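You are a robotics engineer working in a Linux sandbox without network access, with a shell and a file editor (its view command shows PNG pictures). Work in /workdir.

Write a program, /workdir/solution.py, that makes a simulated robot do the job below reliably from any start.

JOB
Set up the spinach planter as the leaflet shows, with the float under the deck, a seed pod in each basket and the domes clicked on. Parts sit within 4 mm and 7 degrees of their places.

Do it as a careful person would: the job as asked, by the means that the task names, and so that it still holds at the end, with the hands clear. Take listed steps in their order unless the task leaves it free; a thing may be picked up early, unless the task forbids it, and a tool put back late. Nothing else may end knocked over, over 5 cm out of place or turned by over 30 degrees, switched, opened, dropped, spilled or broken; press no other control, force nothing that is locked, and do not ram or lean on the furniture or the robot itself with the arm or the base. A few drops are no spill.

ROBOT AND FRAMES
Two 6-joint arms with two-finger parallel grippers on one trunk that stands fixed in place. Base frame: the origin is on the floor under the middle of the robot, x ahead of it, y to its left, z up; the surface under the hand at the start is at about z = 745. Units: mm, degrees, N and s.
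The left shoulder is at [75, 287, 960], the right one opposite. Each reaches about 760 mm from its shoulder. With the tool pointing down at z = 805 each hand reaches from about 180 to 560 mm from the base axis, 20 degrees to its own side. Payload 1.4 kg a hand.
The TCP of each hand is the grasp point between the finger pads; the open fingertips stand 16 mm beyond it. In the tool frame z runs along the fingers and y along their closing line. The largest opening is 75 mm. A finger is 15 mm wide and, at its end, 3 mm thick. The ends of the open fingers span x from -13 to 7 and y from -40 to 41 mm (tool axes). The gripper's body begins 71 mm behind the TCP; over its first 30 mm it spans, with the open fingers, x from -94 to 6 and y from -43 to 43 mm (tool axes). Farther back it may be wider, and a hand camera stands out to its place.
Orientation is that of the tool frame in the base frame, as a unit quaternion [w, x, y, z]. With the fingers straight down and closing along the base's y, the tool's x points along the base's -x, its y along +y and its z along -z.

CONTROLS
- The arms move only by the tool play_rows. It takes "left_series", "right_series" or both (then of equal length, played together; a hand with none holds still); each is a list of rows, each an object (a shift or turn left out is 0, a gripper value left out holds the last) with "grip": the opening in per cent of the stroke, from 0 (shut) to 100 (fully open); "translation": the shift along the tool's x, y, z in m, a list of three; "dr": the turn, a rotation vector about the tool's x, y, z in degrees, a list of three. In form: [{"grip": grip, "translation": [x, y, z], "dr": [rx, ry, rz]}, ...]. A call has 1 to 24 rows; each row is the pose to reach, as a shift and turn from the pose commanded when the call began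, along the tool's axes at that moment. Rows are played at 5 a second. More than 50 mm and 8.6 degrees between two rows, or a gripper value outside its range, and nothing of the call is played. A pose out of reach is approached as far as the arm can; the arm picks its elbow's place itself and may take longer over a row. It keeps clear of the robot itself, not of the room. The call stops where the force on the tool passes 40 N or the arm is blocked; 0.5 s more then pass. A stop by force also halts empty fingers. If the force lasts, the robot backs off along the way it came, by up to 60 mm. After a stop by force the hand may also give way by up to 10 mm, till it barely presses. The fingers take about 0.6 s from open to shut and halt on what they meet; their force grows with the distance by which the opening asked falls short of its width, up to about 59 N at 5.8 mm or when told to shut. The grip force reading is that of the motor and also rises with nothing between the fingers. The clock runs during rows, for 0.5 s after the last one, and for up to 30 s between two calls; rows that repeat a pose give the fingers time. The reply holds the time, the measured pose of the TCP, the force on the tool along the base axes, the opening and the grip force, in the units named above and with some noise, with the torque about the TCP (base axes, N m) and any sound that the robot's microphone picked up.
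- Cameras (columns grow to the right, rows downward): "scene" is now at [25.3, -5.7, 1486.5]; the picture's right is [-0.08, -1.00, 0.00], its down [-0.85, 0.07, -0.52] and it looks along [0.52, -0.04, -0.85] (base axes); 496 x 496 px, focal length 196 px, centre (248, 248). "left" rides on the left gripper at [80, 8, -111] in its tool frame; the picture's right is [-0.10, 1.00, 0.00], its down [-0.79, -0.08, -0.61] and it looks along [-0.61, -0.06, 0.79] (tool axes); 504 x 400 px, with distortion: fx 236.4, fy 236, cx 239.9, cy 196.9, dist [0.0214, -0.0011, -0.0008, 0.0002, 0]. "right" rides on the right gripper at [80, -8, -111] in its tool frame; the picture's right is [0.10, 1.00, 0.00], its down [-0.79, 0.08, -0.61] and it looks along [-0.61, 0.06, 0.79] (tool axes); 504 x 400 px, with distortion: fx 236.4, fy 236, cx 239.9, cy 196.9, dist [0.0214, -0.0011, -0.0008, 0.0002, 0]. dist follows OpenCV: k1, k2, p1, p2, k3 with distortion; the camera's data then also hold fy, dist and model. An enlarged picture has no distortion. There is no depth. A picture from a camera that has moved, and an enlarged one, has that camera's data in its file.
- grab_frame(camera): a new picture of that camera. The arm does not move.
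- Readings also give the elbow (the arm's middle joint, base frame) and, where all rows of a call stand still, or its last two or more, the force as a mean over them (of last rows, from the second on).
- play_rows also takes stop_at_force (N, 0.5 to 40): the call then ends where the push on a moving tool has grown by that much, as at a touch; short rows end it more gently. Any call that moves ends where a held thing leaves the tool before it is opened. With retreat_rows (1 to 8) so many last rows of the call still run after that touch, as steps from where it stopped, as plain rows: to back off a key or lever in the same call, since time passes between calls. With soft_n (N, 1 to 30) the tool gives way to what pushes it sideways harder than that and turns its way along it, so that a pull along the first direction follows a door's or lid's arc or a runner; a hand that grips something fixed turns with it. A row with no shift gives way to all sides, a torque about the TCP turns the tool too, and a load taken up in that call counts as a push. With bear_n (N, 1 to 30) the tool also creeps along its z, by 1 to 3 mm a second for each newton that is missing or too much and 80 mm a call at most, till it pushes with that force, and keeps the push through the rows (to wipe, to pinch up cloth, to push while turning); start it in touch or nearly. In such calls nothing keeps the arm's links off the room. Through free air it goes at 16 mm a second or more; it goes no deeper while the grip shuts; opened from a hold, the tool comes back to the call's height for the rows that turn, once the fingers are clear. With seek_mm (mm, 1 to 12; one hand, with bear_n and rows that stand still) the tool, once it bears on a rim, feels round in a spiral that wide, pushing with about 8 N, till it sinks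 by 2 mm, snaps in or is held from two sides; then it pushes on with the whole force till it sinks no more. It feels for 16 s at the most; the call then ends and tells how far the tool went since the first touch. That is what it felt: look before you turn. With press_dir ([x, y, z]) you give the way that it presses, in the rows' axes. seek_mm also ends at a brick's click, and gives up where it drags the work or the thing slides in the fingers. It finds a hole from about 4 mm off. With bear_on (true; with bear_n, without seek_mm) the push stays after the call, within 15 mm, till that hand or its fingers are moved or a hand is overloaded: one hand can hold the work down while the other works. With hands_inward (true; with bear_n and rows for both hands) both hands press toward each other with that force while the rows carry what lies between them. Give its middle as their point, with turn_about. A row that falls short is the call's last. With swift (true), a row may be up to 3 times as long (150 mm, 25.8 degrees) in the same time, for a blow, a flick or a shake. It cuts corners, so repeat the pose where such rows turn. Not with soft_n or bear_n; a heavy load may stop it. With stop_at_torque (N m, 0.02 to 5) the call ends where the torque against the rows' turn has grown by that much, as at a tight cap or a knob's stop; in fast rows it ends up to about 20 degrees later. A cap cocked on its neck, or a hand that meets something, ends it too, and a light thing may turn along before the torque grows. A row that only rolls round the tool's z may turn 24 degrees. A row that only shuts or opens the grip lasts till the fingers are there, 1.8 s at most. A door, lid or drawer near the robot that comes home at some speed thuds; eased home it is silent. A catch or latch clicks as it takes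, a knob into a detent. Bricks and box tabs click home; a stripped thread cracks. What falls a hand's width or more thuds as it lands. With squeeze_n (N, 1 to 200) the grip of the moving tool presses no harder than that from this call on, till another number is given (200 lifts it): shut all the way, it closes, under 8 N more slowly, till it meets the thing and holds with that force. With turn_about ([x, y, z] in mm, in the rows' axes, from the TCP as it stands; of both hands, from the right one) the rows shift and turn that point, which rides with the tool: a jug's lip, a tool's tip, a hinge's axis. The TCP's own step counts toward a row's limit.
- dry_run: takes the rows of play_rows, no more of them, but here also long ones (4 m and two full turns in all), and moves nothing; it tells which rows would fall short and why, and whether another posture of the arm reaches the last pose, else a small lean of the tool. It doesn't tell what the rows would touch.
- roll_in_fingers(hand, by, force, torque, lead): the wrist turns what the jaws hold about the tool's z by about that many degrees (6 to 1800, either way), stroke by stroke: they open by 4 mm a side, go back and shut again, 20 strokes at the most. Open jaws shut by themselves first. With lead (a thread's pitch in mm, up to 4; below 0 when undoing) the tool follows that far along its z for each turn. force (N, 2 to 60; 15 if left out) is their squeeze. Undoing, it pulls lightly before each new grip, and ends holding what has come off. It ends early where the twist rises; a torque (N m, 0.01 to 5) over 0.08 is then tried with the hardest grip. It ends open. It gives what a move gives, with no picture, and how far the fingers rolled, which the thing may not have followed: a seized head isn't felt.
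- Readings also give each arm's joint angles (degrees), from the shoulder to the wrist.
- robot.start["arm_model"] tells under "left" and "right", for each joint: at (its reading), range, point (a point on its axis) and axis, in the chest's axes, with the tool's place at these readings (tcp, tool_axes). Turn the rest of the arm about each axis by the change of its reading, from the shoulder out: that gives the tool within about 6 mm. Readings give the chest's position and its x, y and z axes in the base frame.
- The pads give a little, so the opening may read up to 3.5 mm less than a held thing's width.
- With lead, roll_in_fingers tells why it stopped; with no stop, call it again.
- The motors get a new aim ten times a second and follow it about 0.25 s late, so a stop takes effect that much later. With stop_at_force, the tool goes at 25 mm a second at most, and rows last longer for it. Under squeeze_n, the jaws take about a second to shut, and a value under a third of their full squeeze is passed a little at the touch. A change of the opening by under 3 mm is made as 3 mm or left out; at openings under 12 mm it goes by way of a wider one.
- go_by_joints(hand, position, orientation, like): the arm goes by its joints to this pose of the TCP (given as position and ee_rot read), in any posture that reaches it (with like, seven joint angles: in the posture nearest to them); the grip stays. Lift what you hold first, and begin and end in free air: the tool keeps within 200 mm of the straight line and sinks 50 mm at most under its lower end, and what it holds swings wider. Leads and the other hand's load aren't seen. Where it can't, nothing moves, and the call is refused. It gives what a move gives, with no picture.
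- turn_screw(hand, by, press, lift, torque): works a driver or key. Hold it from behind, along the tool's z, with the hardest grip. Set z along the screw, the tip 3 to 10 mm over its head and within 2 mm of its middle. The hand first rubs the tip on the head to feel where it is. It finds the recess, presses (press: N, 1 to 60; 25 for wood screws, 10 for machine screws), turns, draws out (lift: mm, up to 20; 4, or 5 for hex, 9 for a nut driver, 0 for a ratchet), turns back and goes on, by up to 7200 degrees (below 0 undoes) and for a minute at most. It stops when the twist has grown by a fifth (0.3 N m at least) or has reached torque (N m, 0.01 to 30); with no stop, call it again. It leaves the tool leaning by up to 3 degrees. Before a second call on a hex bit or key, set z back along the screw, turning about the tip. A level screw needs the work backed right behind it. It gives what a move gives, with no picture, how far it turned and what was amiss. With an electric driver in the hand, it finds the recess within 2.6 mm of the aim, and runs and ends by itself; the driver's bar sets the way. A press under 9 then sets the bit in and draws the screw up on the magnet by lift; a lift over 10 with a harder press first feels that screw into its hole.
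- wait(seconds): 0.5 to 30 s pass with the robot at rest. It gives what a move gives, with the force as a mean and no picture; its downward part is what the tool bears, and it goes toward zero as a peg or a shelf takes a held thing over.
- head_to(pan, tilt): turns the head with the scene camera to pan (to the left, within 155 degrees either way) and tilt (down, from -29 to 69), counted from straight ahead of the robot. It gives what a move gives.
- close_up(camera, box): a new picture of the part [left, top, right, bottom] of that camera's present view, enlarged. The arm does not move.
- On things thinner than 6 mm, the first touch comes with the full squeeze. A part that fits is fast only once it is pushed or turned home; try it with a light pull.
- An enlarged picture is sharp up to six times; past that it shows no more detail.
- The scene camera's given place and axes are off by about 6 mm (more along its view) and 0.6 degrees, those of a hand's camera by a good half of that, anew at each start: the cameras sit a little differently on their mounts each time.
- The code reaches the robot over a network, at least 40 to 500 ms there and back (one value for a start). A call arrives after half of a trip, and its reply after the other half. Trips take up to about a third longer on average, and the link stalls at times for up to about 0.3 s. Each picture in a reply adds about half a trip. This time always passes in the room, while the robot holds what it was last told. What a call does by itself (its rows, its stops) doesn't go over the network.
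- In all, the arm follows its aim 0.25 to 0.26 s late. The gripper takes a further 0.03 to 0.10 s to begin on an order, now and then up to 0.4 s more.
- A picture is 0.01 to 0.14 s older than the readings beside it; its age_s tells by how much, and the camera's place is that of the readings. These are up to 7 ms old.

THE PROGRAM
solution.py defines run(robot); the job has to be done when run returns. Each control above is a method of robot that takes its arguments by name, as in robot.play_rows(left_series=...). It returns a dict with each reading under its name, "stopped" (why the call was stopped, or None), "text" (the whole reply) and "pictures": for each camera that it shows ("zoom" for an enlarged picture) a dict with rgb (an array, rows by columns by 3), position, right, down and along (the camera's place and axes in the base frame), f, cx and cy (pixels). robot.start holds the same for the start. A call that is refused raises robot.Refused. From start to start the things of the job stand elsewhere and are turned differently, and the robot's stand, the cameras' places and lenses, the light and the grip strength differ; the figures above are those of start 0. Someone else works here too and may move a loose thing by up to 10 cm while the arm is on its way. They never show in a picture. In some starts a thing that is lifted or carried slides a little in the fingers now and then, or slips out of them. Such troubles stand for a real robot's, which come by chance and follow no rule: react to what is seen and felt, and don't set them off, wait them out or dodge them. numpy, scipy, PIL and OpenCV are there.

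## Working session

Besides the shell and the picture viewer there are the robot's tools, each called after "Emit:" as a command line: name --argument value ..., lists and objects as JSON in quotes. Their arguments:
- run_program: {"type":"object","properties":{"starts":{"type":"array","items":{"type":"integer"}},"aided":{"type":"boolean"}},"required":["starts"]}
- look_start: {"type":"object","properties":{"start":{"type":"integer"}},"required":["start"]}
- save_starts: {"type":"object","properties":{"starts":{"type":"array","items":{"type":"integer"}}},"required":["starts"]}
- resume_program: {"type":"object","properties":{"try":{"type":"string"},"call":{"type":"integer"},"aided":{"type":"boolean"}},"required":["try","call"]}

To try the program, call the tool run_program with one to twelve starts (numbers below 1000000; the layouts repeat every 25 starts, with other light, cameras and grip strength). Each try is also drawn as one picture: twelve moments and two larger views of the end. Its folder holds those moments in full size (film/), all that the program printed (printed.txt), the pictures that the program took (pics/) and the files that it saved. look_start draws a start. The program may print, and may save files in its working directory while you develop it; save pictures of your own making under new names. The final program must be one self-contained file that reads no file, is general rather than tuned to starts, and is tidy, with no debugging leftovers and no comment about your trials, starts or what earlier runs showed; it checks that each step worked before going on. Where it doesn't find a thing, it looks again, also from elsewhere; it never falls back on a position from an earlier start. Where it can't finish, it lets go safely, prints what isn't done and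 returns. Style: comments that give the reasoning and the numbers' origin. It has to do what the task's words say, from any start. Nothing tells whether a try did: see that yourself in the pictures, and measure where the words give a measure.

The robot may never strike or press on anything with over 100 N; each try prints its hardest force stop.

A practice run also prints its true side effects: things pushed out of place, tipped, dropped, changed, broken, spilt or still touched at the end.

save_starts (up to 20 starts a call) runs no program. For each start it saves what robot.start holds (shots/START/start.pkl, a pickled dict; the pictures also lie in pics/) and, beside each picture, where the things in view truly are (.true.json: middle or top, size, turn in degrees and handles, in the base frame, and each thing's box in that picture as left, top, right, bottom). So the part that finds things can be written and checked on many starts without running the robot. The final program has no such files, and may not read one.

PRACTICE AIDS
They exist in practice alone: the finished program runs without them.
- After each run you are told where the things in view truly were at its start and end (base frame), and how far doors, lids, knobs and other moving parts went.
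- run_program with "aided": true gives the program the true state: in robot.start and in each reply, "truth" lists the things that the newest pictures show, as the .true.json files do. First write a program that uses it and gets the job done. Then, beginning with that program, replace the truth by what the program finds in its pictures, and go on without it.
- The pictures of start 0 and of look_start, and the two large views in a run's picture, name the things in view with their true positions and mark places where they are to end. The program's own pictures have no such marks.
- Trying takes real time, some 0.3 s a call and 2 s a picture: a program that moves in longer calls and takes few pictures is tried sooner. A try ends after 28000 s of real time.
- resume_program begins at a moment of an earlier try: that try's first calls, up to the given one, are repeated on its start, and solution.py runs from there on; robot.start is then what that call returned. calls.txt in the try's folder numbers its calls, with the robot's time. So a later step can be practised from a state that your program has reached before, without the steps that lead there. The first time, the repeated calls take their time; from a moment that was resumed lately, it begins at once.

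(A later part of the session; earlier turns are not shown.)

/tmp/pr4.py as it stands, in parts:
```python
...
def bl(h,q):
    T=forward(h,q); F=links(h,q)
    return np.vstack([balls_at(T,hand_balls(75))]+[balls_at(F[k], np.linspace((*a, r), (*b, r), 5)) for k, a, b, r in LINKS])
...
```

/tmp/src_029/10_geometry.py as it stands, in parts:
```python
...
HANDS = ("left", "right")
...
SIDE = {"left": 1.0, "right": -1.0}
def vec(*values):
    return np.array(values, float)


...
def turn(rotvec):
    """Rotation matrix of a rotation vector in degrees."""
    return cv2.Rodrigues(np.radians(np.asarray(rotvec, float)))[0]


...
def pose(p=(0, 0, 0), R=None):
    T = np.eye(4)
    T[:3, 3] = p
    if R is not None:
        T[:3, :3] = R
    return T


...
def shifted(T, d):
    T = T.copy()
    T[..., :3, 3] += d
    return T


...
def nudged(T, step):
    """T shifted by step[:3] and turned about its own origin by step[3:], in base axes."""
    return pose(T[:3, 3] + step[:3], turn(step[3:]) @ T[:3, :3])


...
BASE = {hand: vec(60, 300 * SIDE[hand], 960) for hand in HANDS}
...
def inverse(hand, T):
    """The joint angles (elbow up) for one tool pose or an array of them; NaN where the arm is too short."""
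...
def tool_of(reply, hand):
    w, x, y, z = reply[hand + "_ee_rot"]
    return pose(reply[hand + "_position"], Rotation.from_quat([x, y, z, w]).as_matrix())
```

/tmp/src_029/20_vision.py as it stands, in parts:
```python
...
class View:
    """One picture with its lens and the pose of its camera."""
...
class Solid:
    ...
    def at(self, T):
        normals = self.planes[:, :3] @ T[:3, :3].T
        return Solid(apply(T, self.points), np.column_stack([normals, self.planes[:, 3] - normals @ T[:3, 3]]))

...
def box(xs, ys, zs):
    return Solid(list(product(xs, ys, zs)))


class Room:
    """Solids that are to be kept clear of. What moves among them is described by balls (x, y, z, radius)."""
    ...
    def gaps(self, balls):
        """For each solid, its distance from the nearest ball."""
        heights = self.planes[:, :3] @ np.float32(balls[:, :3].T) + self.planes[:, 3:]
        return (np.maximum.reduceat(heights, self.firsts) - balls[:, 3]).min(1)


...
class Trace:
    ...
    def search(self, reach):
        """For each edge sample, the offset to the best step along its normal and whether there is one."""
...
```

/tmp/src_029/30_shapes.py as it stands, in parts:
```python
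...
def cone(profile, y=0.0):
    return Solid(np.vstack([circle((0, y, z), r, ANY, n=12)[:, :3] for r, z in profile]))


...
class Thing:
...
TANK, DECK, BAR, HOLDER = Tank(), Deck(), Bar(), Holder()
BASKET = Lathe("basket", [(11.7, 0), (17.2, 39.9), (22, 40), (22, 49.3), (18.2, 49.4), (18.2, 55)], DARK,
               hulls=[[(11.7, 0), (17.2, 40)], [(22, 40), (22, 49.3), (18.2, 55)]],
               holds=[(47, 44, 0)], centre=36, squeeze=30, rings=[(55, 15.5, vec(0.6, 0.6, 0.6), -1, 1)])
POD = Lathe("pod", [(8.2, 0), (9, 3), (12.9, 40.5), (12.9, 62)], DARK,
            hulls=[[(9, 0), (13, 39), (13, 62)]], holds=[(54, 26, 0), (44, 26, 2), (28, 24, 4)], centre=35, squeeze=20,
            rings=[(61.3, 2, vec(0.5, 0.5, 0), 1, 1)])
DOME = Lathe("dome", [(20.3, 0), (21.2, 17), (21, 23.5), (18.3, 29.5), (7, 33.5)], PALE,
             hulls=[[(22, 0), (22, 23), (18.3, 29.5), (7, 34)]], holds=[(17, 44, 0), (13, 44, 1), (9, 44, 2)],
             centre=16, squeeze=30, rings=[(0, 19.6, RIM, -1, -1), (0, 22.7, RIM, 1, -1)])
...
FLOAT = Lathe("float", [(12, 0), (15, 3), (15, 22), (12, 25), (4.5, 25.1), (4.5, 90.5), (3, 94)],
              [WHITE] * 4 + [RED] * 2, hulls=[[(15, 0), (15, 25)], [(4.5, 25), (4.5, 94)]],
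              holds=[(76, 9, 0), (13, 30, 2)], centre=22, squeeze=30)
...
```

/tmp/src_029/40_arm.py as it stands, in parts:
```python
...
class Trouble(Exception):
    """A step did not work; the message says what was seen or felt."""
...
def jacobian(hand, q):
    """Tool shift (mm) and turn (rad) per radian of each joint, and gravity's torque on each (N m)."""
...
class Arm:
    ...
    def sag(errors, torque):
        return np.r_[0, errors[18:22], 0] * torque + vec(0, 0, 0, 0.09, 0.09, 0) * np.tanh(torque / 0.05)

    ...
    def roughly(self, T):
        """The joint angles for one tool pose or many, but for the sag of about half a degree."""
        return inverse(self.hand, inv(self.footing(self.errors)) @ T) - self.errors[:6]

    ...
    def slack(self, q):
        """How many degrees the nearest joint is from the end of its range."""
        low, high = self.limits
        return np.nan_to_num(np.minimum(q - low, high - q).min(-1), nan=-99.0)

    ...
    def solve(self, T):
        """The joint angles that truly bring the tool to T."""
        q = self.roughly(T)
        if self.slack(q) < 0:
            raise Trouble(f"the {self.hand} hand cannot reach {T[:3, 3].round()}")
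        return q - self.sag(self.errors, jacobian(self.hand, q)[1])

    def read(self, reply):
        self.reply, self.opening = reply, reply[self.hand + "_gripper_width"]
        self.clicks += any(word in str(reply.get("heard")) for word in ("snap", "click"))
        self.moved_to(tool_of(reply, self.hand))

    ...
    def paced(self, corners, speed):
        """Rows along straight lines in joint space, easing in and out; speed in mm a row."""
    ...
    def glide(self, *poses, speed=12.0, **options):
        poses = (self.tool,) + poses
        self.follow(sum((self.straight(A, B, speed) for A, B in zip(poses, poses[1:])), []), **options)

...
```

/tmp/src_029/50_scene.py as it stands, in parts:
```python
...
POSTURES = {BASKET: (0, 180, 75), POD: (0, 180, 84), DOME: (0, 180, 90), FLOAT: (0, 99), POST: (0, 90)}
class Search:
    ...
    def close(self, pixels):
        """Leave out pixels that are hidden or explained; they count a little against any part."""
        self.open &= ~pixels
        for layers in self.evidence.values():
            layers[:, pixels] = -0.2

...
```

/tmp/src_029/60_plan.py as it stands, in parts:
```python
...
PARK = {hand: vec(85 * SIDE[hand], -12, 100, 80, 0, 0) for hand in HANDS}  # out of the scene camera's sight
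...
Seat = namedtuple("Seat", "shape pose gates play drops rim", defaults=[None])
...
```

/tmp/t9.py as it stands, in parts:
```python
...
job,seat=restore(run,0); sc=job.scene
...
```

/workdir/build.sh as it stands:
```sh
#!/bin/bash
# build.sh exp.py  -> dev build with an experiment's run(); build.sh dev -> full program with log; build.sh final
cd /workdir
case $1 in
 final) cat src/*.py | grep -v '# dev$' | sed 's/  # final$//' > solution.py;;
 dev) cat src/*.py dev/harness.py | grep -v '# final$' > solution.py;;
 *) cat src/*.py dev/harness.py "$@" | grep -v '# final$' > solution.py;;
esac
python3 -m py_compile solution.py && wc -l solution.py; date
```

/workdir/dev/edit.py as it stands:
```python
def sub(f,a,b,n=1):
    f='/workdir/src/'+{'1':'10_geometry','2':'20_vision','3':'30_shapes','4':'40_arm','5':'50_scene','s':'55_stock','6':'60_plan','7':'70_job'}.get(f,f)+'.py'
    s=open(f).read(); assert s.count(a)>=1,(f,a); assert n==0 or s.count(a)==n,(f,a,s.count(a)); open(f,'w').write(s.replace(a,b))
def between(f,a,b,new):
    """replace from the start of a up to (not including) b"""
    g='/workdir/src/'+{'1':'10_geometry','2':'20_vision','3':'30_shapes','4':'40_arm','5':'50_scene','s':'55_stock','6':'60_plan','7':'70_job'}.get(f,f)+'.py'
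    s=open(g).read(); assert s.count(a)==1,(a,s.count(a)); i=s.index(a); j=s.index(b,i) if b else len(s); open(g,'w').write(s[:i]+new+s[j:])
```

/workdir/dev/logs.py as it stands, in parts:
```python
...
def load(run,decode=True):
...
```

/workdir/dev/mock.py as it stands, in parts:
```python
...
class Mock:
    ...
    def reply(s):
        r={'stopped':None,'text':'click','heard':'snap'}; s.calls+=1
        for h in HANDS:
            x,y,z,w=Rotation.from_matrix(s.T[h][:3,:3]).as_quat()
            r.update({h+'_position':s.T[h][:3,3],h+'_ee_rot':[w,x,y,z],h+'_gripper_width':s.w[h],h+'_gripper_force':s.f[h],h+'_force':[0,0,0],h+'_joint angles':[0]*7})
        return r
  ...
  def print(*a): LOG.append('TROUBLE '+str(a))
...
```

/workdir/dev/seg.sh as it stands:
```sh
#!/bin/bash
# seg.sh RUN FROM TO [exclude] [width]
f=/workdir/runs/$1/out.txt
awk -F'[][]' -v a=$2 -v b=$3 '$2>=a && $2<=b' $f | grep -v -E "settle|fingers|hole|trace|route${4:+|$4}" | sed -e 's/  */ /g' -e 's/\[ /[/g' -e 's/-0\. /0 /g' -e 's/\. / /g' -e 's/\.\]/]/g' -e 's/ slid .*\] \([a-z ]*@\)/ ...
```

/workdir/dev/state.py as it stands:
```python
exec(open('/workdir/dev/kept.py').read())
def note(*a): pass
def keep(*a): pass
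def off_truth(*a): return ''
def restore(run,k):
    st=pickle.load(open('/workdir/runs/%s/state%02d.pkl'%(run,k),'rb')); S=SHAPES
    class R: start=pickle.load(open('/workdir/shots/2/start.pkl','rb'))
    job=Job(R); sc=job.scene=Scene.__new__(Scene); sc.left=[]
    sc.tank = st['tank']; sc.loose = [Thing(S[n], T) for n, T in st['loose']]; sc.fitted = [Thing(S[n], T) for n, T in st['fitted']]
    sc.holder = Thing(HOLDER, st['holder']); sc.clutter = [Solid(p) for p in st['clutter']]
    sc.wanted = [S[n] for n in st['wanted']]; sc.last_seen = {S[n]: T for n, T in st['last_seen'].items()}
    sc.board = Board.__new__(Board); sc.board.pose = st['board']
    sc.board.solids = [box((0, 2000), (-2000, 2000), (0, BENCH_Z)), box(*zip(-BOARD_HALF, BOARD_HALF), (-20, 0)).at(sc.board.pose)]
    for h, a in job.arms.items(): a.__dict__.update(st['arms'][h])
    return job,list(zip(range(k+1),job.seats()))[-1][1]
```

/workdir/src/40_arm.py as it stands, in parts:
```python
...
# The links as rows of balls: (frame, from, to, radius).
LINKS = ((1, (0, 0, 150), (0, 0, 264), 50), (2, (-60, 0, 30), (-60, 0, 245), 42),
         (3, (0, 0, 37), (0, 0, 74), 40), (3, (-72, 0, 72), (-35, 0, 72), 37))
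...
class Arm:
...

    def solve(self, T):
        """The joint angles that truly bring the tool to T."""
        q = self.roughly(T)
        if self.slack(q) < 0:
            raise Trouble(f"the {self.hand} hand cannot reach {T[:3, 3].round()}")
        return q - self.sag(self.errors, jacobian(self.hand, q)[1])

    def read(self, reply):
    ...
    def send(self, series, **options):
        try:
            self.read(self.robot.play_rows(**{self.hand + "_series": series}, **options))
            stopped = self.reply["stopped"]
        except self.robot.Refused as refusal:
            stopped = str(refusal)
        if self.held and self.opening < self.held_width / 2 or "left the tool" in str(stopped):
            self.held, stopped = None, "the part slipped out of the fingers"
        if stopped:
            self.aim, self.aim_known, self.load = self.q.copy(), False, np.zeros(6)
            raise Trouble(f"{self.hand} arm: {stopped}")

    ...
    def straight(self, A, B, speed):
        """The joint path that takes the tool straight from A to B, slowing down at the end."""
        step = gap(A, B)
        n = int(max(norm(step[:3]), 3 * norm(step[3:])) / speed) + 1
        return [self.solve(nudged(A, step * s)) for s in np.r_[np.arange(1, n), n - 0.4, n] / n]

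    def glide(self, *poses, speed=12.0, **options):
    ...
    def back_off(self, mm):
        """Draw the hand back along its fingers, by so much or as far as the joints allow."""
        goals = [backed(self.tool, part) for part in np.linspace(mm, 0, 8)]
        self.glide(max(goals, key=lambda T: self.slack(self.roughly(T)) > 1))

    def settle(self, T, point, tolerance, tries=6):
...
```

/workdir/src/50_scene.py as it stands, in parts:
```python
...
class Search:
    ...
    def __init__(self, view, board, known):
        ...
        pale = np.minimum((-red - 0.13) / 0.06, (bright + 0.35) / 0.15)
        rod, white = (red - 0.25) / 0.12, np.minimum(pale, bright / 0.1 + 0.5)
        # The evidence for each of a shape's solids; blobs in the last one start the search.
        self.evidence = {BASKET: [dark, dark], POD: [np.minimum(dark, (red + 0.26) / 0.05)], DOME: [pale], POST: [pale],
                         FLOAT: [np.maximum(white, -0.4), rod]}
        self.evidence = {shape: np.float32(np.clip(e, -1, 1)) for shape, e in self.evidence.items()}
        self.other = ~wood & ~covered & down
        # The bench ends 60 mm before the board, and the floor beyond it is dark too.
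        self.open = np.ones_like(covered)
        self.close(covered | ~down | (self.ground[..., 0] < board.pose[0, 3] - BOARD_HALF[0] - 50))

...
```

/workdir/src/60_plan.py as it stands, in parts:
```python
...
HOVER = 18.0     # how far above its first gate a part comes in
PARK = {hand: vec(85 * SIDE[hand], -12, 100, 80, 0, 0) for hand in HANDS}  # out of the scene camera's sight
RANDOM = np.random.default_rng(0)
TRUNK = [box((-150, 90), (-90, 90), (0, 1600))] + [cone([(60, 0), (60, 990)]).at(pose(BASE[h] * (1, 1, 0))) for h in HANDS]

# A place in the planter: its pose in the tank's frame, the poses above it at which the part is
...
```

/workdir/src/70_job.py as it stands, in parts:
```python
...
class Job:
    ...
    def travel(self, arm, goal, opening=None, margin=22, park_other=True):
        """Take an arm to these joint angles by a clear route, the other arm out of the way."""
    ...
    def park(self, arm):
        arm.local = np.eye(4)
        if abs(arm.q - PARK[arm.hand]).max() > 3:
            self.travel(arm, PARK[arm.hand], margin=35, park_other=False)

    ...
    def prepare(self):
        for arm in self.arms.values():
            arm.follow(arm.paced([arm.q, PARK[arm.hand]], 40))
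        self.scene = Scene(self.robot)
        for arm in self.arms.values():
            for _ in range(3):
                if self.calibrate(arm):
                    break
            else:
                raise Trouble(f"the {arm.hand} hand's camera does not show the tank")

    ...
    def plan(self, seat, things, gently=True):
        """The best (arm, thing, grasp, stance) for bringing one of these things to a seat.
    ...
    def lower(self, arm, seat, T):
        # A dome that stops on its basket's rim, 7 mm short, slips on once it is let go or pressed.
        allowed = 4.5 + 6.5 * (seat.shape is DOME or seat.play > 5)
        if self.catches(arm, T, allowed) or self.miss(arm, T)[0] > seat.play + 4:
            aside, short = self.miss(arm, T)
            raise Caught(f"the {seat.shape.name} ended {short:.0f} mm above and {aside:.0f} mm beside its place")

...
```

```bash
cd /workdir; sed -i '/^for X0,H,W,R/,$d' /tmp/pr4.py; cat >> /tmp/pr4.py <<'EOF'
for X0,H,W,R,HH in ((168,858,460,68,1020),(168,858,460,68,1040),(168,858,460,72,1050),(170,860,460,70,1070)):
    body=[box((-150, 90), (-90, 90), (0, 1600)),box((-150,X0),(-W,W),(0,H))] + [cone([(R, 0), (R, HH)]).at(pose(BASE[h] * (1, 1, 0))) for h in HANDS]
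    room=Room(body)
    g=np.array([room.gaps(b).min() for b in bb]); f=np.array([room.gaps(b).min() for b in ff]); u=np.array([room.gaps(b).min() for b in qq])
    print(X0,H,W,R,HH,np.percentile(g,[5,25,50,75,90,95,100]),(g>1.5).sum(),(f<1.5).mean().round(3),(u<1.5).sum(),(u<10).sum(),(u<22).sum(),len(u), room.gaps(bl('left',PARK['left'])))
    print(np.sort(g)[-10:], np.percentile([room.gaps(b[-20:-15]).min() for b in qq],[0,5,50]))
EOF
python3 /tmp/pr4.py; grep -n "class Room" -A32 src/*.py | cut -d- -f3- | head -50
```

```text
(30994, 7) [-9.  4. 96. 80. -0. -9.  1.]
168 858 460 68 1020 [-41. -16.  -9.  -5.  -1.  -0.   7.] 5 0.343 13 361 948 4428 [125. 167.  37. 431.]
[0. 1. 1. 1. 1. 2. 2. 3. 4. 7.] [-8.  8. 36.]
168 858 460 68 1040 [-44. -18. -10.  -6.  -2.  -0.   7.] 4 0.528 500 985 4212 4428 [125. 167.  17. 431.]
[0. 0. 0. 0. 1. 1. 2. 2. 3. 7.] [-10.  -4.  16.]
168 858 460 72 1050 [-47. -21. -13.  -7.  -4.  -2.   2.] 1 0.703 918 4036 4275 4428 [125. 167.   7. 427.]
[-1. -1. -0. -0. -0.  0.  0.  0.  1.  2.] [-17. -11.   6.]
170 860 460 70 1070 [-51. -26. -20. -13. -10.  -9.  -2.] 0 0.991 3844 4010 4241 4428 [125. 165. -13. 429.]
[-8. -7. -7. -7. -6. -6. -5. -4. -3. -2.] [-36. -24. -13.]
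src/20_vision.py:109:class Room:
    """Solids that are to be kept clear of. What moves among them is described by balls (x, y, z, radius)."""

    def __init__(self, solids):
        self.planes = np.float32(np.vstack([solid.planes for solid in solids]))
        self.firsts = np.cumsum([0] + [len(solid.planes) for solid in solids[:-1]])

    def gaps(self, balls):
        """For each solid, its distance from the nearest ball."""
        heights = self.planes[:, :3] @ np.float32(balls[:, :3].T) + self.planes[:, 3:]
        return (np.maximum.reduceat(heights, self.firsts) - balls[:, 3]).min(1)


# A tone is a mix of log colours, so that the strength of the light drops out of a step in it.
# It is higher on the part's side of an edge than on the other side.
WHITE = vec(-0.5, 0.0, 1.5)   # white plastic has the blue that wood, deck and shadow lack
GREEN = vec(-2.0, 3.0, -1.0)
RED = vec(1.5, -1.5, 0.0)
DARK = vec(-1.0, -0.3, 0.3)
PALE = vec(-2.5, 1.5, 1.0)    # a clear dome or steel, against the orange of the wood
RIM = vec(-1.5, 2.0, 0.5)     # the cut edge of a dome, which catches the light, against wood
CUT = vec(-1.0, 2.5, 2.5)     # the same against anything
ANY = vec(0, 0, 0)            # an edge whose brighter side is not known


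def logs(rgb):
    return np.log(rgb + 12.0)


def strength(tones, inner, outer):
    """How well steps from one colour to another suit their edges' tones."""
    step, tones = logs(inner) - logs(outer), tones[:, None]
    return np.where(tones.any(-1), (step * tones).sum(-1), np.abs(step).mean(-1))
```

```bash
cd /workdir; cat > /tmp/scan.py <<'EOF'
import pickle,glob,sys,re
from multiprocessing import Pool
def f(d):
    out=[];n=-1
    try:
        F=open(d+'/log.pkl','rb')
        while True:
            name,k,r=pickle.load(F); n+=1
            t=r.get('text','')
            for l in t.split('\n'):
                if 'out of reach' in l or 'leant' in l: out.append((n,l[:150]))
    except Exception as e: pass
    return d,out
if __name__=='__main__':
    for d,out in Pool(4).map(f,sorted(sum((glob.glob('runs/'+p) for p in sys.argv[1:]),[]))):
        if out: print(d,len(out)); [print('   ',o) for o in out[:4]]
EOF
python3 /tmp/scan.py '02[2-9]_*'; dev/seg.sh 029_start15 571 700 "" 170
```

```text
runs/022_start11 2
    (674, 'the right forearm leant on something, up to 9 N')
    (675, 'the right forearm leant on something, up to 8 N')
runs/022_start2 2
    (547, 'the right forearm leant on something, up to 7 N')
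    (548, 'the right forearm leant on something, up to 7 N')
runs/023_start11 4
    (491, 'the right forearm leant on something, up to 10 N')
    (492, 'the right forearm leant on something, up to 10 N')
    (570, 'the right forearm leant on something, up to 5 N')
    (571, 'the right forearm leant on something, up to 5 N')
runs/023_start3 2
    (565, 'the right forearm leant on something, up to 7 N')
    (566, 'the right forearm leant on something, up to 7 N')
runs/023_start4 2
    (1064, "right hand out of reach, approached as far as the arm can: row 3 (row 3: the arm would meet the robot's body; short by 5.0 mm and 0.0 degrees)")
    (1119, "right hand out of reach, approached as far as the arm can: row 2 (row 2: the arm would meet the robot's body; short by 4.0 mm and 1.0 degrees)")
runs/024_start29 11
    (732, 'the right upper arm leant on something, up to 4 N')
    (733, 'the right upper arm leant on something, up to 4 N')
    (780, 'the right upper arm leant on something, up to 5 N')
    (781, 'the right upper arm leant on something, up to 5 N')
runs/029_start16 3
    (195, "left hand out of reach, approached as far as the arm can: row 4 (row 4: the arm would meet the robot's body; short by 8.0 mm and 0.0 degrees)")
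    (217, "left hand out of reach, approached as far as the arm can: row 2 (row 2: the arm would meet the robot's body; short by 6.0 mm and 0.0 degrees)")
    (219, 'left hand out of reach, approached as far as the arm can: row 12 (row 12: joint 4 at its end (1 is at the shoulder); short by 37.0 mm and 3.0 degrees)')
[571] seated post 0.82 0.61 37 0.3 [-0.1 0.3 0 0.5 0 0 ] 0.4 TRUE None
[571] ===== 15 post cpu 85
[572] seated post 0.13 0.02 6 1.2 [-1.2 -0.7 0 0 -0.7 0 ] 1.4 TRUE None
[575] plan right 3.8 [610.6 -455.5 857 ] tilt 0 q [-25 46 74 22 -39 -42] 34 hold [0 0 115] 50
[578] edges post 0.81 0.64 38 [-0.1 0.2 0.2 -0.2 -0.1 0 ] post@[610 -455 857] t0
[578] cap 0 0 [0 0 0 0 0 0] post@[611 -455 857] t0
[578] again []
[578] plan right 3.3 [610.4 -454.9 857.2] tilt 0 q [-25 45 74 22 -38 -42] 34 hold [0 0 115] 50
[580] close 0.81 0.55 29 0.1 [0.2 -0.1 0 0 0.1 0 ] post@[611 -455 857] t0
[581] reach [-1 0.9 1.4 0.3 0 -0.3]
[583] grip [-0.8 0.1 1.6 0 -0.1 -0.4] width 12.7 14
[586] held 0.83 0.49 19 1.6 [0.3 -1.4 0.1 -0.4 0 0 ] post@[469 -296 949] t1
[586] TAKEN as slid post@[468 -298 946] t5
[587] place q [-14 14 98 47 -48 -66] (1.9999999999999858, 30)
[590] bearings 0.94 0.82 146 [0.9 0.6 0.1 -0.1 0.1 0.1] post@[409 -294 929] t1
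[594] lined [0.6 -1 ] 0.2
[595] lower [1.2 1.8] [-0.7, -0.2, 2.5] post@[411 -297 923] t0
[596] lower [3 8.8] [-0.1, -1.0, 7.2] post@[413 -296 922] t1
[596] PRINT the post ended 9 mm above and 3 mm beside its place; trying again
[599] held 0.88 0.71 21 1.4 [-2.1 -3.5 4.2 -1.4 0.8 0.5] post@[468 -297 956] t2
[600] place q [-11 13 96 48 -42 -63] (2.000000000000014, 30)
[603] bearings 0.92 0.84 143 [0.1 0.5 0.1 0 0 0.1] post@[409 -297 931] t1
[610] lined [0.9 0.6] 0.2
[611] lower [2 1.2] [1.2, 0.4, 0.8] post@[412 -296 922] t0
[612] lower [2.1 1.6] [0.8, 1.2, 1.3] post@[412 -296 915] t0
[613] lower [2.7 10.4] [-1.8, -2.8, 6.6] post@[412 -295 889] t1
[613] PRINT the post ended 10 mm above and 3 mm beside its place; trying again
[616] held 0.92 0.82 22 0.6 [-0.9 -1.6 1.7 -0.9 0.5 0.3] post@[468 -296 950] t1
[617] place q [-12 13 98 46 -44 -63] (2.0000000000000426, 30)
[620] bearings 0.93 0.84 143 [0.1 0.2 -0.4 0 0 0 ] post@[400 -293 930] t1
[627] lined [2.7 -1.3] 0.2
[633] lined [0.5 0.8] 0.2
[634] lower [0.8 -0.5] [0.6, 0.1, 1.0] post@[403 -295 920] t0
[635] lower [0.9 -0.7] [-0.3, 0.7, 0.7] post@[402 -295 912] t0
[636] lower [1.3 4.8] [-0.7, -1.0, 3.9] post@[402 -294 884] t0
[636] PRINT the post ended 5 mm above and 1 mm beside its place; trying again
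[639] held 1.0 1.0 25 0.2 [0.1 0.4 -0.4 0.1 0 -0.7] post@[458 -295 949] t1
[640] place q [-13 10 102 43 -44 -61] (1.9999999999999574, 30)
[643] bearings 0.94 0.82 145 [0.3 -0.3 -0.4 0 0 0 ] post@[387 -293 931] t1
[648] lined [0.5 -1.3] 0.2
[649] lower [2.7 1.5] [0.2, 0.7, 1.9] post@[392 -293 922] t0
[650] lower [2.8 1.3] [1.0, 1.1, 1.0] post@[392 -293 914] t0
[651] lower [3.1 5.4] [-1.1, -1.1, 3.2] post@[392 -293 884] t1
[651] PRINT the post ended 5 mm above and 3 mm beside its place; trying again
[654] held 0.96 0.93 25 0.3 [-0.2 -0.2 0.4 0 0 -0.5] post@[448 -297 949] t0
[655] place q [-13 7 106 41 -44 -59] (2.0000000000000284, 30)
[658] bearings 0.95 0.85 142 [-0.1 -0.1 -0.2 0 0 0 ] post@[377 -288 931] t1
[661] lined [0.1 -1.4] 0.1
[662] lower [0.9 0 ] [-1.1, -0.8, 1.6] post@[380 -289 921] t0
[663] lower [1.1 -0.2] [0.0, -1.1, 0.9] post@[381 -289 913] t0
[664] lower [1.2 6.8] [-2.6, -1.8, 5.4] post@[380 -289 886] t0
[664] PRINT the post ended 7 mm above and 1 mm beside its place; trying again
[667] held 0.92 0.86 24 0.0 [0 -0.1 0.1 -0.1 0 0.1] post@[436 -295 949] t1
[668] place q [-13 4 109 40 -43 -58] (2.0, 30)
[671] bearings 0.94 0.83 145 [0.2 0.5 0.4 0 0 0.1] post@[367 -289 932] t1
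[678] lined [0.8 0.9] 0.2
[679] lower [1.9 3.3] [0.3, 0.2, 2.6] post@[371 -289 924] t0
[680] wiggled [0.4 1.6 0.9 0.4 -0.4 0.4] post@[370 -288 922] t1
[681] lower [2.3 0.2] [0.5, -0.3, 1.5] post@[370 -288 913] t0
[682] lower [2.2 3.6] [-0.3, 0.3, 3.1] post@[370 -289 883] t1
[688] seated post 0.83 0.62 38 0.2 [-0.5 -0.8 0 0 0 0 ] 1.0 TRUE None
[688] ===== 16 light bar cpu 89
[689] seated light bar 0.07 0.01 12 2.8 [-1.4 0.1 0 0 0 1.5] 5.6 TRUE None
[692] BOARD [0 -1 0 0 0 0] 0.07
[692] plan right 6.5 [608.2 -132.5 788 ] tilt 0 q [16 71 36 57 -18 -73] 69 hold [0.4 0 28 ] 21
[695] edges light bar 1.0 1.0 138 [3.6 1.7 2.5 -0.2 0.2 0 ] light bar@[612 -131 779] t0
[695] again []
[695] plan right 5.9 [611.8 -130.7 790.5] tilt 0 q [15 71 36 56 -23 -74] 69 hold [0.4 0 28 ] 26
[697] close 1.0 1.0 138 0.5 [-1 -0.2 -0.2 -0.1 -0.2 0 ] light bar@[611 -131 778] t0
[698] reach [1.3 2.1 3.1 0.2 -0.4 0.1]
```

```bash
cd /workdir; cat > /tmp/t1.py <<'EOF'
exec(open('/workdir/dev/state.py').read())
np.set_printoptions(precision=0,suppress=True,linewidth=200)
for run in ('024_start29','023_start11','023_start3'):
  L=load(run,False)
  for n,(name,k,r) in enumerate(L):
    if 'leant' in r.get('text',''):
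        T=tool_of(r,'right'); print(run,n,name,inverse('right',T),T[:3,3],r['right_elbow'],r['right_gripper_width'],[l for l in r['text'].split('\n') if 'leant' in l][0][10:])
EOF
python3 /tmp/t1.py; dev/seg.sh 024_start29 715 740 "" 150
```

```text
024_start29 732 play_rows [-85. -12.  99.  80.   1.  -2.] [  74. -516. 1047.] [57.0, -263.9, 1218.0] 47.5 upper arm leant on something, up to 4 N
024_start29 733 play_rows [-85. -12.  99.  80.   1.  -2.] [  74. -516. 1047.] [57.0, -263.9, 1218.0] 47.5 upper arm leant on something, up to 4 N
024_start29 780 play_rows [-85. -12. 100.  80.   2.  -4.] [  71. -517. 1044.] [57.0, -265.1, 1218.1] 47.5 upper arm leant on something, up to 5 N
024_start29 781 play_rows [-85. -12. 100.  80.   2.  -5.] [  71. -517. 1044.] [57.0, -265.1, 1218.1] 47.5 upper arm leant on something, up to 5 N
024_start29 783 play_rows [ 25.   4.  90.  73. -28. -55.] [ 324. -125. 1027.] [94.1, -284.0, 1223.0] 47.5 upper arm leant on something, up to 5 N
024_start29 788 play_rows [-85. -13. 100.  80.   2.  -6.] [  67. -513. 1048.] [56.9, -261.0, 1217.0] 47.5 upper arm leant on something, up to 5 N
024_start29 790 play_rows [ 25.   3.  91.  73. -28. -55.] [ 324. -126. 1028.] [91.9, -284.9, 1224.1] 47.5 upper arm leant on something, up to 5 N
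024_start29 794 play_rows [-85. -12.  99.  80.   2.  -5.] [  71. -516. 1047.] [57.1, -264.1, 1218.2] 47.5 upper arm leant on something, up to 5 N
024_start29 795 play_rows [-85. -12.  99.  80.   2.  -5.] [  69. -516. 1046.] [57.1, -264.1, 1218.2] 47.5 upper arm leant on something, up to 6 N
024_start29 797 play_rows [-23.  11.  81.  78. -17. -43.] [ 370. -408. 1030.] [123.9, -327.1, 1219.2] 47.5 upper arm leant on something, up to 5 N
024_start29 827 play_rows [-85. -12. 100.  78.   1.   0.] [  77. -524. 1047.] [57.0, -263.1, 1217.9] 48.5 upper arm leant on something, up to 6 N
023_start11 491 play_rows [-13.  34. 101.  39.  -2.  80.] [ 464. -346.  809.] [223.9, -339.2, 1178.1] 63.6 forearm leant on something, up to 10 N
023_start11 492 play_rows [-13.  29.  97.  48.  -2.  80.] [ 457. -343.  858.] [203.1, -334.1, 1191.0] 63.9 forearm leant on something, up to 10 N
023_start11 570 play_rows [-13.  35. 100.  39.  -2.  80.] [ 462. -343.  808.] [224.8, -337.9, 1177.0] 64.2 forearm leant on something, up to 5 N
023_start11 571 play_rows [-13.  29.  97.  49.  -1.  80.] [ 458. -342.  856.] [205.0, -333.0, 1191.0] 64.2 forearm leant on something, up to 5 N
023_start3 565 play_rows [ 13.  57.  58.  59. -10. -75.] [ 556. -203.  808.] [296.9, -246.9, 1102.1] 63.8 forearm leant on something, up to 7 N
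023_start3 566 play_rows [ 11.  54.  53.  67. -10. -77.] [ 552. -214.  853.] [289.9, -254.2, 1114.2] 64.4 forearm leant on something, up to 7 N
[715] seated light bar 0.16 0.06 29 1.4 [-0.4 -1.3 0 0 0 -0.9] 3.2 TRUE (([194.5, 0.9, 19 ]), 0, -90.0)
[718] plan right 5.1 [512.1 -127.3 788.6] tilt 0 q [18 54 69 51 -21 -69] 68 hold [0 0 28] 20
[721] edges light bar 1.0 1.0 132 [-2.8 0.4 1.9 0 -0.6 0.5] light bar@[509 -127 778] t1 ERR [-0.8 3.3 2.4] t0
[721] again []
[721] plan right 3.8 [508.9 -126.9 790.4] tilt 1 q [18 53 71 50 -21 -69] 68 hold [0 0 28] 20
[723] close 1.0 1.0 132 0.2 [-0.1 -0.4 0.2 -0.1 -0.5 0.1] light bar@[509 -127 779] t1 ERR [-1.1 3 2.6] t0
[724] reach [-1.4 -0.4 0.2 -0.1 0.4 0.1]
[726] grip [-1.2 0 0.6 0 0.2 0.2] width 47.5 48
[729] held 1.0 1.0 95 6.6 [-0.9 -0.6 1.7 0 -0.7 -0.2] light bar@[312 -132 1018] t1 ERR [-1.9 1.6 3.2] t0
[730] held 0.72 0.02 84 4.3 [-1.5 0.7 2.7 0.4 -0.2 -0.2] light bar@[311 -130 1020] t1 ERR [-3.1 2.8 5.1] t0
[730] TAKEN as slid light bar@[310 -138 1021] t2 ERR [-3.6 -5 5.9] t0
[732] SLIDE light bar [-2 5.9 1.5] [66.0, -515.0, 1027.0] 8
[736] SLIDE light bar [4.4 -1.4 -0.8] [514.0, -121.0, 807.0] 2
[739] held 0.87 0.05 87 8.9 [-2 1.1 6.3 -0.4 0 0.1] light bar@[507 -124 791] t1 ERR [-4.6 -4.8 10.9] t2
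[739] TAKEN as slid light bar@[508 -117 791] t1 ERR [-4.2 2.1 10.5] t2
[739] lower [9.5 8.3] [-2.4, -0.7, 1.4] light bar@[509 -117 788] t1 ERR [-2.7 1.8 8.4] t2
```

```bash
cd /workdir; cat > /tmp/e.py <<'EOF'
exec(open('/workdir/dev/edit.py').read())
sub('4','LINKS = ((1, (0, 0, 150)','LINKS = ((1, (0, 0, 175)')
sub('6','''PARK = {hand: vec(85 * SIDE[hand], -12, 100, 80, 0, 0) for hand in HANDS}  # out of the scene camera's sight
''','')
sub('6','''TRUNK = [box((-150, 90), (-90, 90), (0, 1600))] + [cone([(60, 0), (60, 990)]).at(pose(BASE[h] * (1, 1, 0))) for h in HANDS]
''','''# The room that the robot keeps free round its mast, the beam that bears the arms, and their feet, by dry_run.
TRUNK = [box((-150, 90), (-90, 90), (0, 1600)), box((-150, 168), (-460, 460), (0, 858))] \\
    + [cone([(68, 0), (68, 1020)]).at(pose(BASE[hand] * (1, 1, 0))) for hand in HANDS]
''')
sub('4','''    def solve(self, T):
        """The joint angles that truly bring the tool to T."""
        q = self.roughly(T)
        if self.slack(q) < 0:
            raise Trouble(f"the {self.hand} hand cannot reach {T[:3, 3].round()}")
        return q - self.sag(self.errors, jacobian(self.hand, q)[1])
''','''    def solve(self, T, excess=0.0):
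        """The joint angles that truly bring the tool to T, or near it if no joint lacks over `excess` degrees."""
        q = self.roughly(T)
        if self.slack(q) < -excess:
            raise Trouble(f"the {self.hand} hand cannot reach {T[:3, 3].round()}")
        q = np.clip(q, *self.limits)
        return q - self.sag(self.errors, jacobian(self.hand, q)[1])

    @property
    def berth(self):
        """The posture out of the scene camera's sight; a long part is held farther out, clear of the shoulder."""
        out = 15 * bool(self.held and self.held.shape in (DECK, BAR))
        return vec(85 * SIDE[self.hand], out - 12, 100 - out, 80, 0, 0)

    @property
    def parked(self):
        return abs(self.q - self.berth).max() <= 3
''')
sub('4','''            stopped = self.reply["stopped"]
''','''            stopped = self.reply["stopped"] or "out of reach" in self.reply["text"] and "a pose was out of reach"
''')
sub('4','''        return [self.solve(nudged(A, step * s)) for s in np.r_[np.arange(1, n), n - 0.4, n] / n]
''','''        excess = 0.5 - min(self.slack(self.roughly(A)), 0)  # a joint may stand at the very end of its range
        return [self.solve(nudged(A, step * s), excess) for s in np.r_[np.arange(1, n), n - 0.4, n] / n]
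''')
sub('4','''        self.glide(max(goals, key=lambda T: self.slack(self.roughly(T)) > 1))
''','''        self.glide(next((T for T in goals if self.slack(self.roughly(T)) > 1), goals[-1]))
''')
sub('7','''        if abs(arm.q - PARK[arm.hand]).max() > 3:
            self.travel(arm, PARK[arm.hand], margin=35, park_other=False)''','''        if not arm.parked:
            self.travel(arm, arm.berth, margin=35, park_other=False)''')
sub('7','arm.paced([arm.q, PARK[arm.hand]], 40)','arm.paced([arm.q, arm.berth], 40)')
sub('7','''            if abs(arm.q - PARK[arm.hand]).max() > 3:
''','''            if not arm.parked:
''')
sub('7','''        # A dome that stops on its basket's rim, 7 mm short, slips on once it is let go or pressed.
        allowed = 4.5 + 6.5 * (seat.shape is DOME or seat.play > 5)
''','''        # A dome that stops on its basket's rim, 7 mm short, slips on once it is let go or pressed.
        # So does a post that binds 30 mm or more deep in its socket; pulling it out would drag the tank.
        allowed = max(4.5 + 6.5 * (seat.shape is DOME or seat.play > 5), (seat.rim or 0) - 30 - (T - seat.pose)[2, 3])
''')
sub('5','''        self.open = np.ones_like(covered)
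        self.close(covered | ~down''','''        # The float's tall rod may show before something that is known; nothing else is so red.
        self.open = np.ones_like(covered)
        self.close(covered & (rod < 0.5) | ~down''')
EOF
python3 /tmp/e.py; grep -n "PARK" src/* dev/*.py; cat /tmp/t9.py; cat dev/kept.py
```

```text
dev/common.py:1:PARK={h:vec(85*SIDE[h],10,80,70,0,0) for h in HANDS}
dev/common.py:5:    for h,a in arms.items(): a.play(a.paced([a.aim,PARK[h]],45))
dev/common.py:43:        a.play(a.paced([a.aim,inverse(h,pose(vec(330,SIDE[h]*150,1060),tool_axes(-SIDE[h]*30,25))),PARK[h]],45))
dev/exp_shapes.py:20:    for a in (L,R): a.play(a.paced([a.aim,PARK[a.hand]],45),grip=75)
dev/exp_shapes.py:31:        a.play(a.paced([a.aim,a.solve(shifted(a.tool,Z*60)),PARK[a.hand]],45))
dev/mock.py:49:    for h,a in job.arms.items(): a.follow([PARK[h]])
exec(open('/workdir/dev/state.py').read())
run='029_start13'
job,seat=restore(run,0); sc=job.scene
L=load(run,False); st=pickle.load(open('/workdir/runs/%s/state00.pkl'%run,'rb'))
n=[n for n,(name,k,r) in enumerate(L[:25]) if name=='close_up'][4]
p=dict(list(L[n][2]['pictures'].values())[0]); p['rgb']=cv2.imdecode(p['rgb'],1)
v=View(p); v.pose=st['correction']@v.given
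print(sc.holder.pose[:3,3],[ (t.shape.name,t.middle.round()) for t in sc.loose])
ims=[cv2.resize(v.rgb[100:350,0:250],(480,480),interpolation=cv2.INTER_CUBIC)]
ns=[n for n,(name,k,r) in enumerate(L[:110]) if name=='grab_frame' and k['camera']=='right' and n>st['n']]; print(ns)
for n in ns[2:4]:
    ims.append(cv2.resize(cv2.imdecode(L[n][2]['pictures']['right']['rgb'],1)[:,85:420],(400,480)))
cv2.imwrite('/tmp/a.png',np.hstack(ims)[...,::-1])
exec(open('/workdir/dev/base.py').read())
SHAPES={s.name:s for s in (TANK,DECK,BAR,HOLDER,BASKET,POD,DOME,FLOAT,POST)}
NAMES={'net basket':'basket','spinach seed pod':'pod','grow dome':'dome','water float':'float','lamp post':'post','planter deck':'deck','grow light bar':'light bar'}
def kept(run,tags=None,shapes=None):
    L=load(run,False); K=[]
    with open(find(run).replace('log.pkl','keep.pkl'),'rb') as f:
        while True:
            try: k=pickle.load(f)
            except Exception: break
            if (tags and k['tag'] not in tags) or (shapes and k['shape'] not in shapes): continue
            n=k['n']
            while not L[n][2].get('pictures'): n-=1
            p=dict(list(L[n][2]['pictures'].values())[0]); p['rgb']=cv2.imdecode(p['rgb'],1)
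            v=k['v']=View(p); v.pose=k['pose']; v.blockers=[Solid(*b) for b in k['blockers']]; k['shape']=SHAPES[k['shape']]; k['truth']=L[n][2].get('truth'); k['run']=run
            if k['tool'] is not None: v.fingers=[s.at(k['tool']) for s in hand_solids(k['opening'])]
            K.append(k)
    return K
def true_centre(k,T=None):
    sh=k['shape']; T=k['T'] if T is None else T
    c=apply(T,(0,0,{TANK:35,DECK:8,BAR:19}.get(sh) or sh.height/2)); ts=[t for t in k['truth'] or [] if NAMES.get(t['name'])==sh.name]
    if not ts: return c*np.nan,np.nan
    t=min(ts,key=lambda t:norm(apply(k['M'],t['centre'])-c)); return c-apply(k['M'],t['centre']),t['tilt']
def tile(k,T=None,size=300,mm=110,mark=True):
    v=k['v']; T=k['T'] if T is None else T; c=apply(T,k['shape'].middle); s=size/(mm*v.scale(c))
    im=draw(v,[(k['shape'],T)] if mark else [],s); at=(v.project(c)+.5)*s
    im=cv2.getRectSubPix(im,(size,size),tuple(float(round(x)) for x in np.clip(at,0,v.size*s))); cv2.putText(im,'%s %d'%(k['tag'],k['n']),(2,12),0,0.45,(255,255,0)); return im
```

```bash
cd /workdir; cat > /tmp/t9.py <<'EOF'
exec(open('/workdir/dev/state.py').read())
np.set_printoptions(precision=1,suppress=True,linewidth=200)
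import sys,time
for run in sys.argv[1:]:
    job,seat=restore(run,0); sc=job.scene
    L=load(run,False); st=pickle.load(open('/workdir/runs/%s/state00.pkl'%run,'rb'))
    ns=[n for n,(name,k,r) in enumerate(L) if name=='close_up' and k['camera']=='scene' and n>st['n']][1:4]
    t=time.time(); res=[]
    for n in ns:
        p=dict(list(L[n][2]['pictures'].values())[0]); p['rgb']=cv2.imdecode(p['rgb'],1)
        v=View(p); v.pose=st['correction']@v.given
        res+=sc.search(v)
    print(run,len(res),round(time.time()-t,1),[(t.middle,round(q,2),round(t.pose[2,2],1)) for t,q in res if t.shape is FLOAT], [t.middle for t in sc.loose if t.shape is FLOAT])
EOF
python3 /tmp/t9.py 029_start13 029_start14 029_start15 029_start16 029_start17 029_start18 025_start50 025_start51 025_start53
```

```text
029_start13 19 1.9 [(array([ 529.3, -283. ,  778.8]), np.float64(0.84), np.float64(1.0)), (array([ 528.6, -282.4,  778.7]), np.float64(0.87), np.float64(1.0))] []
029_start14 21 1.9 [(array([ 357.8, -221. ,  779. ]), np.float64(0.89), np.float64(1.0)), (array([ 357.5, -220.7,  778.9]), np.float64(0.89), np.float64(1.0))] [array([ 357.6, -220.8,  779. ])]
029_start15 17 2.4 [(array([ 465.1, -386.2,  779. ]), np.float64(0.95), np.float64(1.0))] [array([ 465.2, -386.3,  779. ])]
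029_start16 19 3.9 [(array([ 465.3, -280. ,  778.8]), np.float64(0.85), np.float64(1.0)), (array([ 466.7, -280.8,  778.7]), np.float64(0.84), np.float64(1.0))] [array([ 465.4, -280.1,  778.7])]
029_start17 18 2.7 [(array([ 547.1, -547.6,  766.7]), np.float64(0.93), np.float64(1.0))] [array([ 546.9, -547.4,  766.7])]
029_start18 21 1.8 [(array([ 399.5, -388.6,  766.9]), np.float64(0.92), np.float64(1.0))] [array([ 399.5, -388.6,  766.9])]
025_start50 23 2.4 [(array([ 442.9, -415.3,  766.8]), np.float64(0.84), np.float64(1.0))] [array([ 442.9, -415.4,  766.8])]
025_start51 20 2.0 [(array([ 423.4, -334.3,  766.9]), np.float64(0.83), np.float64(1.0)), (array([ 423.3, -334. ,  766.8]), np.float64(0.84), np.float64(1.0))] [array([ 423.3, -334. ,  766.8])]
025_start53 20 1.9 [(array([ 415.9, -344.7,  766.9]), np.float64(0.86), np.float64(1.0))] [array([ 415.9, -344.7,  766.9])]
```

```bash
cd /workdir; cat > /tmp/t2.py <<'EOF'
exec(open('/workdir/dev/state.py').read())
np.set_printoptions(precision=0,suppress=True,linewidth=200)
def note(*a): print(*a)
job,seat=restore('029_start16',2)
for t in job.scene.loose:
    if t.shape is BASKET:
        try: job.plan(seat,[t])
        except Trouble as e: print(e,t.middle)
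for p in ((200,214),(190,300),(185,100),(200,380)):
  for S in (BASKET,POD,DOME):
    for tilt in POSTURES[S][:2]:
        R=turn(Y*tilt); T=pose(vec(*p,745+(S.height if tilt else 0)),R)
        job.scene.loose=[Thing(S,T)]
        s=Seat(S,seat.pose,seat.gates,4,(3,5,7,9)) if S is BASKET else Seat(S,shifted(seat.pose,40*Z),[shifted(seat.pose,60*Z)],4,(3,5,7,9))
        try: print(p,S.name,end=' '); job.plan(s,job.scene.loose[:])
        except Trouble as e: print(e)
EOF
python3 /tmp/t2.py 2>&1 | cut -c1-170; sed -i 's/a.follow(\[PARK\[h\]\])/a.follow([a.berth])/' dev/mock.py
```

```text
plan left 3.7 [229. 224. 781.] tilt 0 q [-16.  -1. 152.  28.  -1. -74.] 64 hold [ 0.  0. 47.] 0
plan left 3.6 [313. 257. 793.] tilt 0 q [ -3.  10. 135.  33.  -1. -76.] 64 hold [ 0.  0. 47.] 0
plan left 3.5 [343. 359. 793.] tilt 0 q [ 17.  18. 125.  36.  -2. -56.] 64 hold [ 0.  0. 47.] 0
plan left 17.0 [609. 316. 766.] tilt 75 q [ 1. 51. 84.  9.  1.  5.] 64 hold [ 0.  0. 47.] 110
(200, 214) basket plan left 3.8 [200. 214. 781.] tilt 0 q [-27.  -0. 151.  28.  -1. -40.] 64 hold [ 0.  0. 47.] 0
(200, 214) basket plan left 14.9 [200. 214. 764.] tilt 180 q [-22.  18. 146.  23.   5. -34.] 64 hold [-1.  0. 44.] 170
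(200, 214) pod plan left 3.0 [200. 214. 780.] tilt 0 q [-18.   5. 147.  34.   7. -45.] 46 hold [ 0.  0. 54.] 10
(200, 214) pod plan left 12.1 [200. 214. 772.] tilt 180 q [-27.   3. 152.  24.  -1. -40.] 44 hold [ 0.  0. 28.] 180
(200, 214) dome plan left 2.8 [200. 214. 761.] tilt 0 q [-22.  16. 146.  25.   5. -34.] 64 hold [ 0.  0. 17.] 10
(200, 214) dome plan left 10.2 [200. 214. 762.] tilt 180 q [-27.   8. 153.  18.  -1. -40.] 64 hold [ 0.  0. 17.] 180
(190, 300) basket plan left 5.0 [190. 300. 781.] tilt 0 q [ -3.  27. 133.  49.   0.  -0.] 64 hold [ 0.  0. 47.] 30
(190, 300) basket no way to bring a basket to its place
(190, 300) pod plan left 3.6 [190. 300. 780.] tilt 0 q [ -3.  26. 133.  50.   0.  -0.] 46 hold [ 0.  0. 54.] 30
(190, 300) pod plan left 12.8 [190. 300. 772.] tilt 180 q [ -3.  30. 133.  46.   0.  -0.] 44 hold [ 0.  0. 28.] 150
(190, 300) dome plan left 3.7 [190. 300. 761.] tilt 0 q [ -3.  34. 133.  42.   0.  -0.] 64 hold [ 0.  0. 17.] 30
(190, 300) dome plan left 11.7 [190. 300. 762.] tilt 180 q [ -3.  34. 133.  42.   0.  -0.] 64 hold [ 0.  0. 17.] 150
(185, 100) basket plan left 5.9 [185. 100. 781.] tilt 0 q [-49.  20. 128.  38.   7. -46.] 64 hold [ 1.  0. 50.] 10
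(185, 100) basket no way to bring a basket to its place
(185, 100) pod plan left 3.3 [185. 100. 780.] tilt 0 q [-49.  19. 128.  38.   7. -46.] 46 hold [ 0.  0. 54.] 10
(185, 100) pod no way to bring a pod to its place
(185, 100) dome no way to bring a dome to its place
(185, 100) dome no way to bring a dome to its place
(200, 380) basket plan left 3.5 [200. 380. 781.] tilt 0 q [ 18.  -3. 153.  28.  -1.  36.] 64 hold [ 0.  0. 47.] 0
(200, 380) basket plan left 14.6 [200. 380. 764.] tilt 180 q [ 24.  19. 145.  25.  -3.  11.] 64 hold [-1.  0. 44.] 170
(200, 380) pod plan left 2.7 [200. 380. 780.] tilt 0 q [ 23.   9. 143.  38.  -3.  11.] 46 hold [ 0.  0. 54.] 10
(200, 380) pod plan left 11.8 [200. 380. 772.] tilt 180 q [ 19.   1. 155.  24.  -1.  36.] 44 hold [ 0.  0. 28.] 180
(200, 380) dome plan left 2.5 [200. 380. 761.] tilt 0 q [ 24.  17. 145.  27.  -3.  11.] 64 hold [ 0.  0. 17.] 10
(200, 380) dome plan left 9.9 [200. 380. 762.] tilt 180 q [ 19.   6. 156.  17.  -1.  36.] 64 hold [ 0.  0. 17.] 180
```

```bash
cd /workdir; ./build.sh dev && timeout 300 python3 dev/mock.py 2 | tail -5; cp -r src /tmp/src_032
```

```text
2631 solution.py
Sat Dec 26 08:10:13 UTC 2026
layout 2 [ 316. -130.  757.]
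   | dome | meet [ 431.3 -116.8  940. ] [  3.1  14.  136.9 -35.3 -54.3  38.3] [ -31.    49.    83.4    1.6   62.  -108.1] hold [-0.  0. 17.] 40
263 1982 50
```

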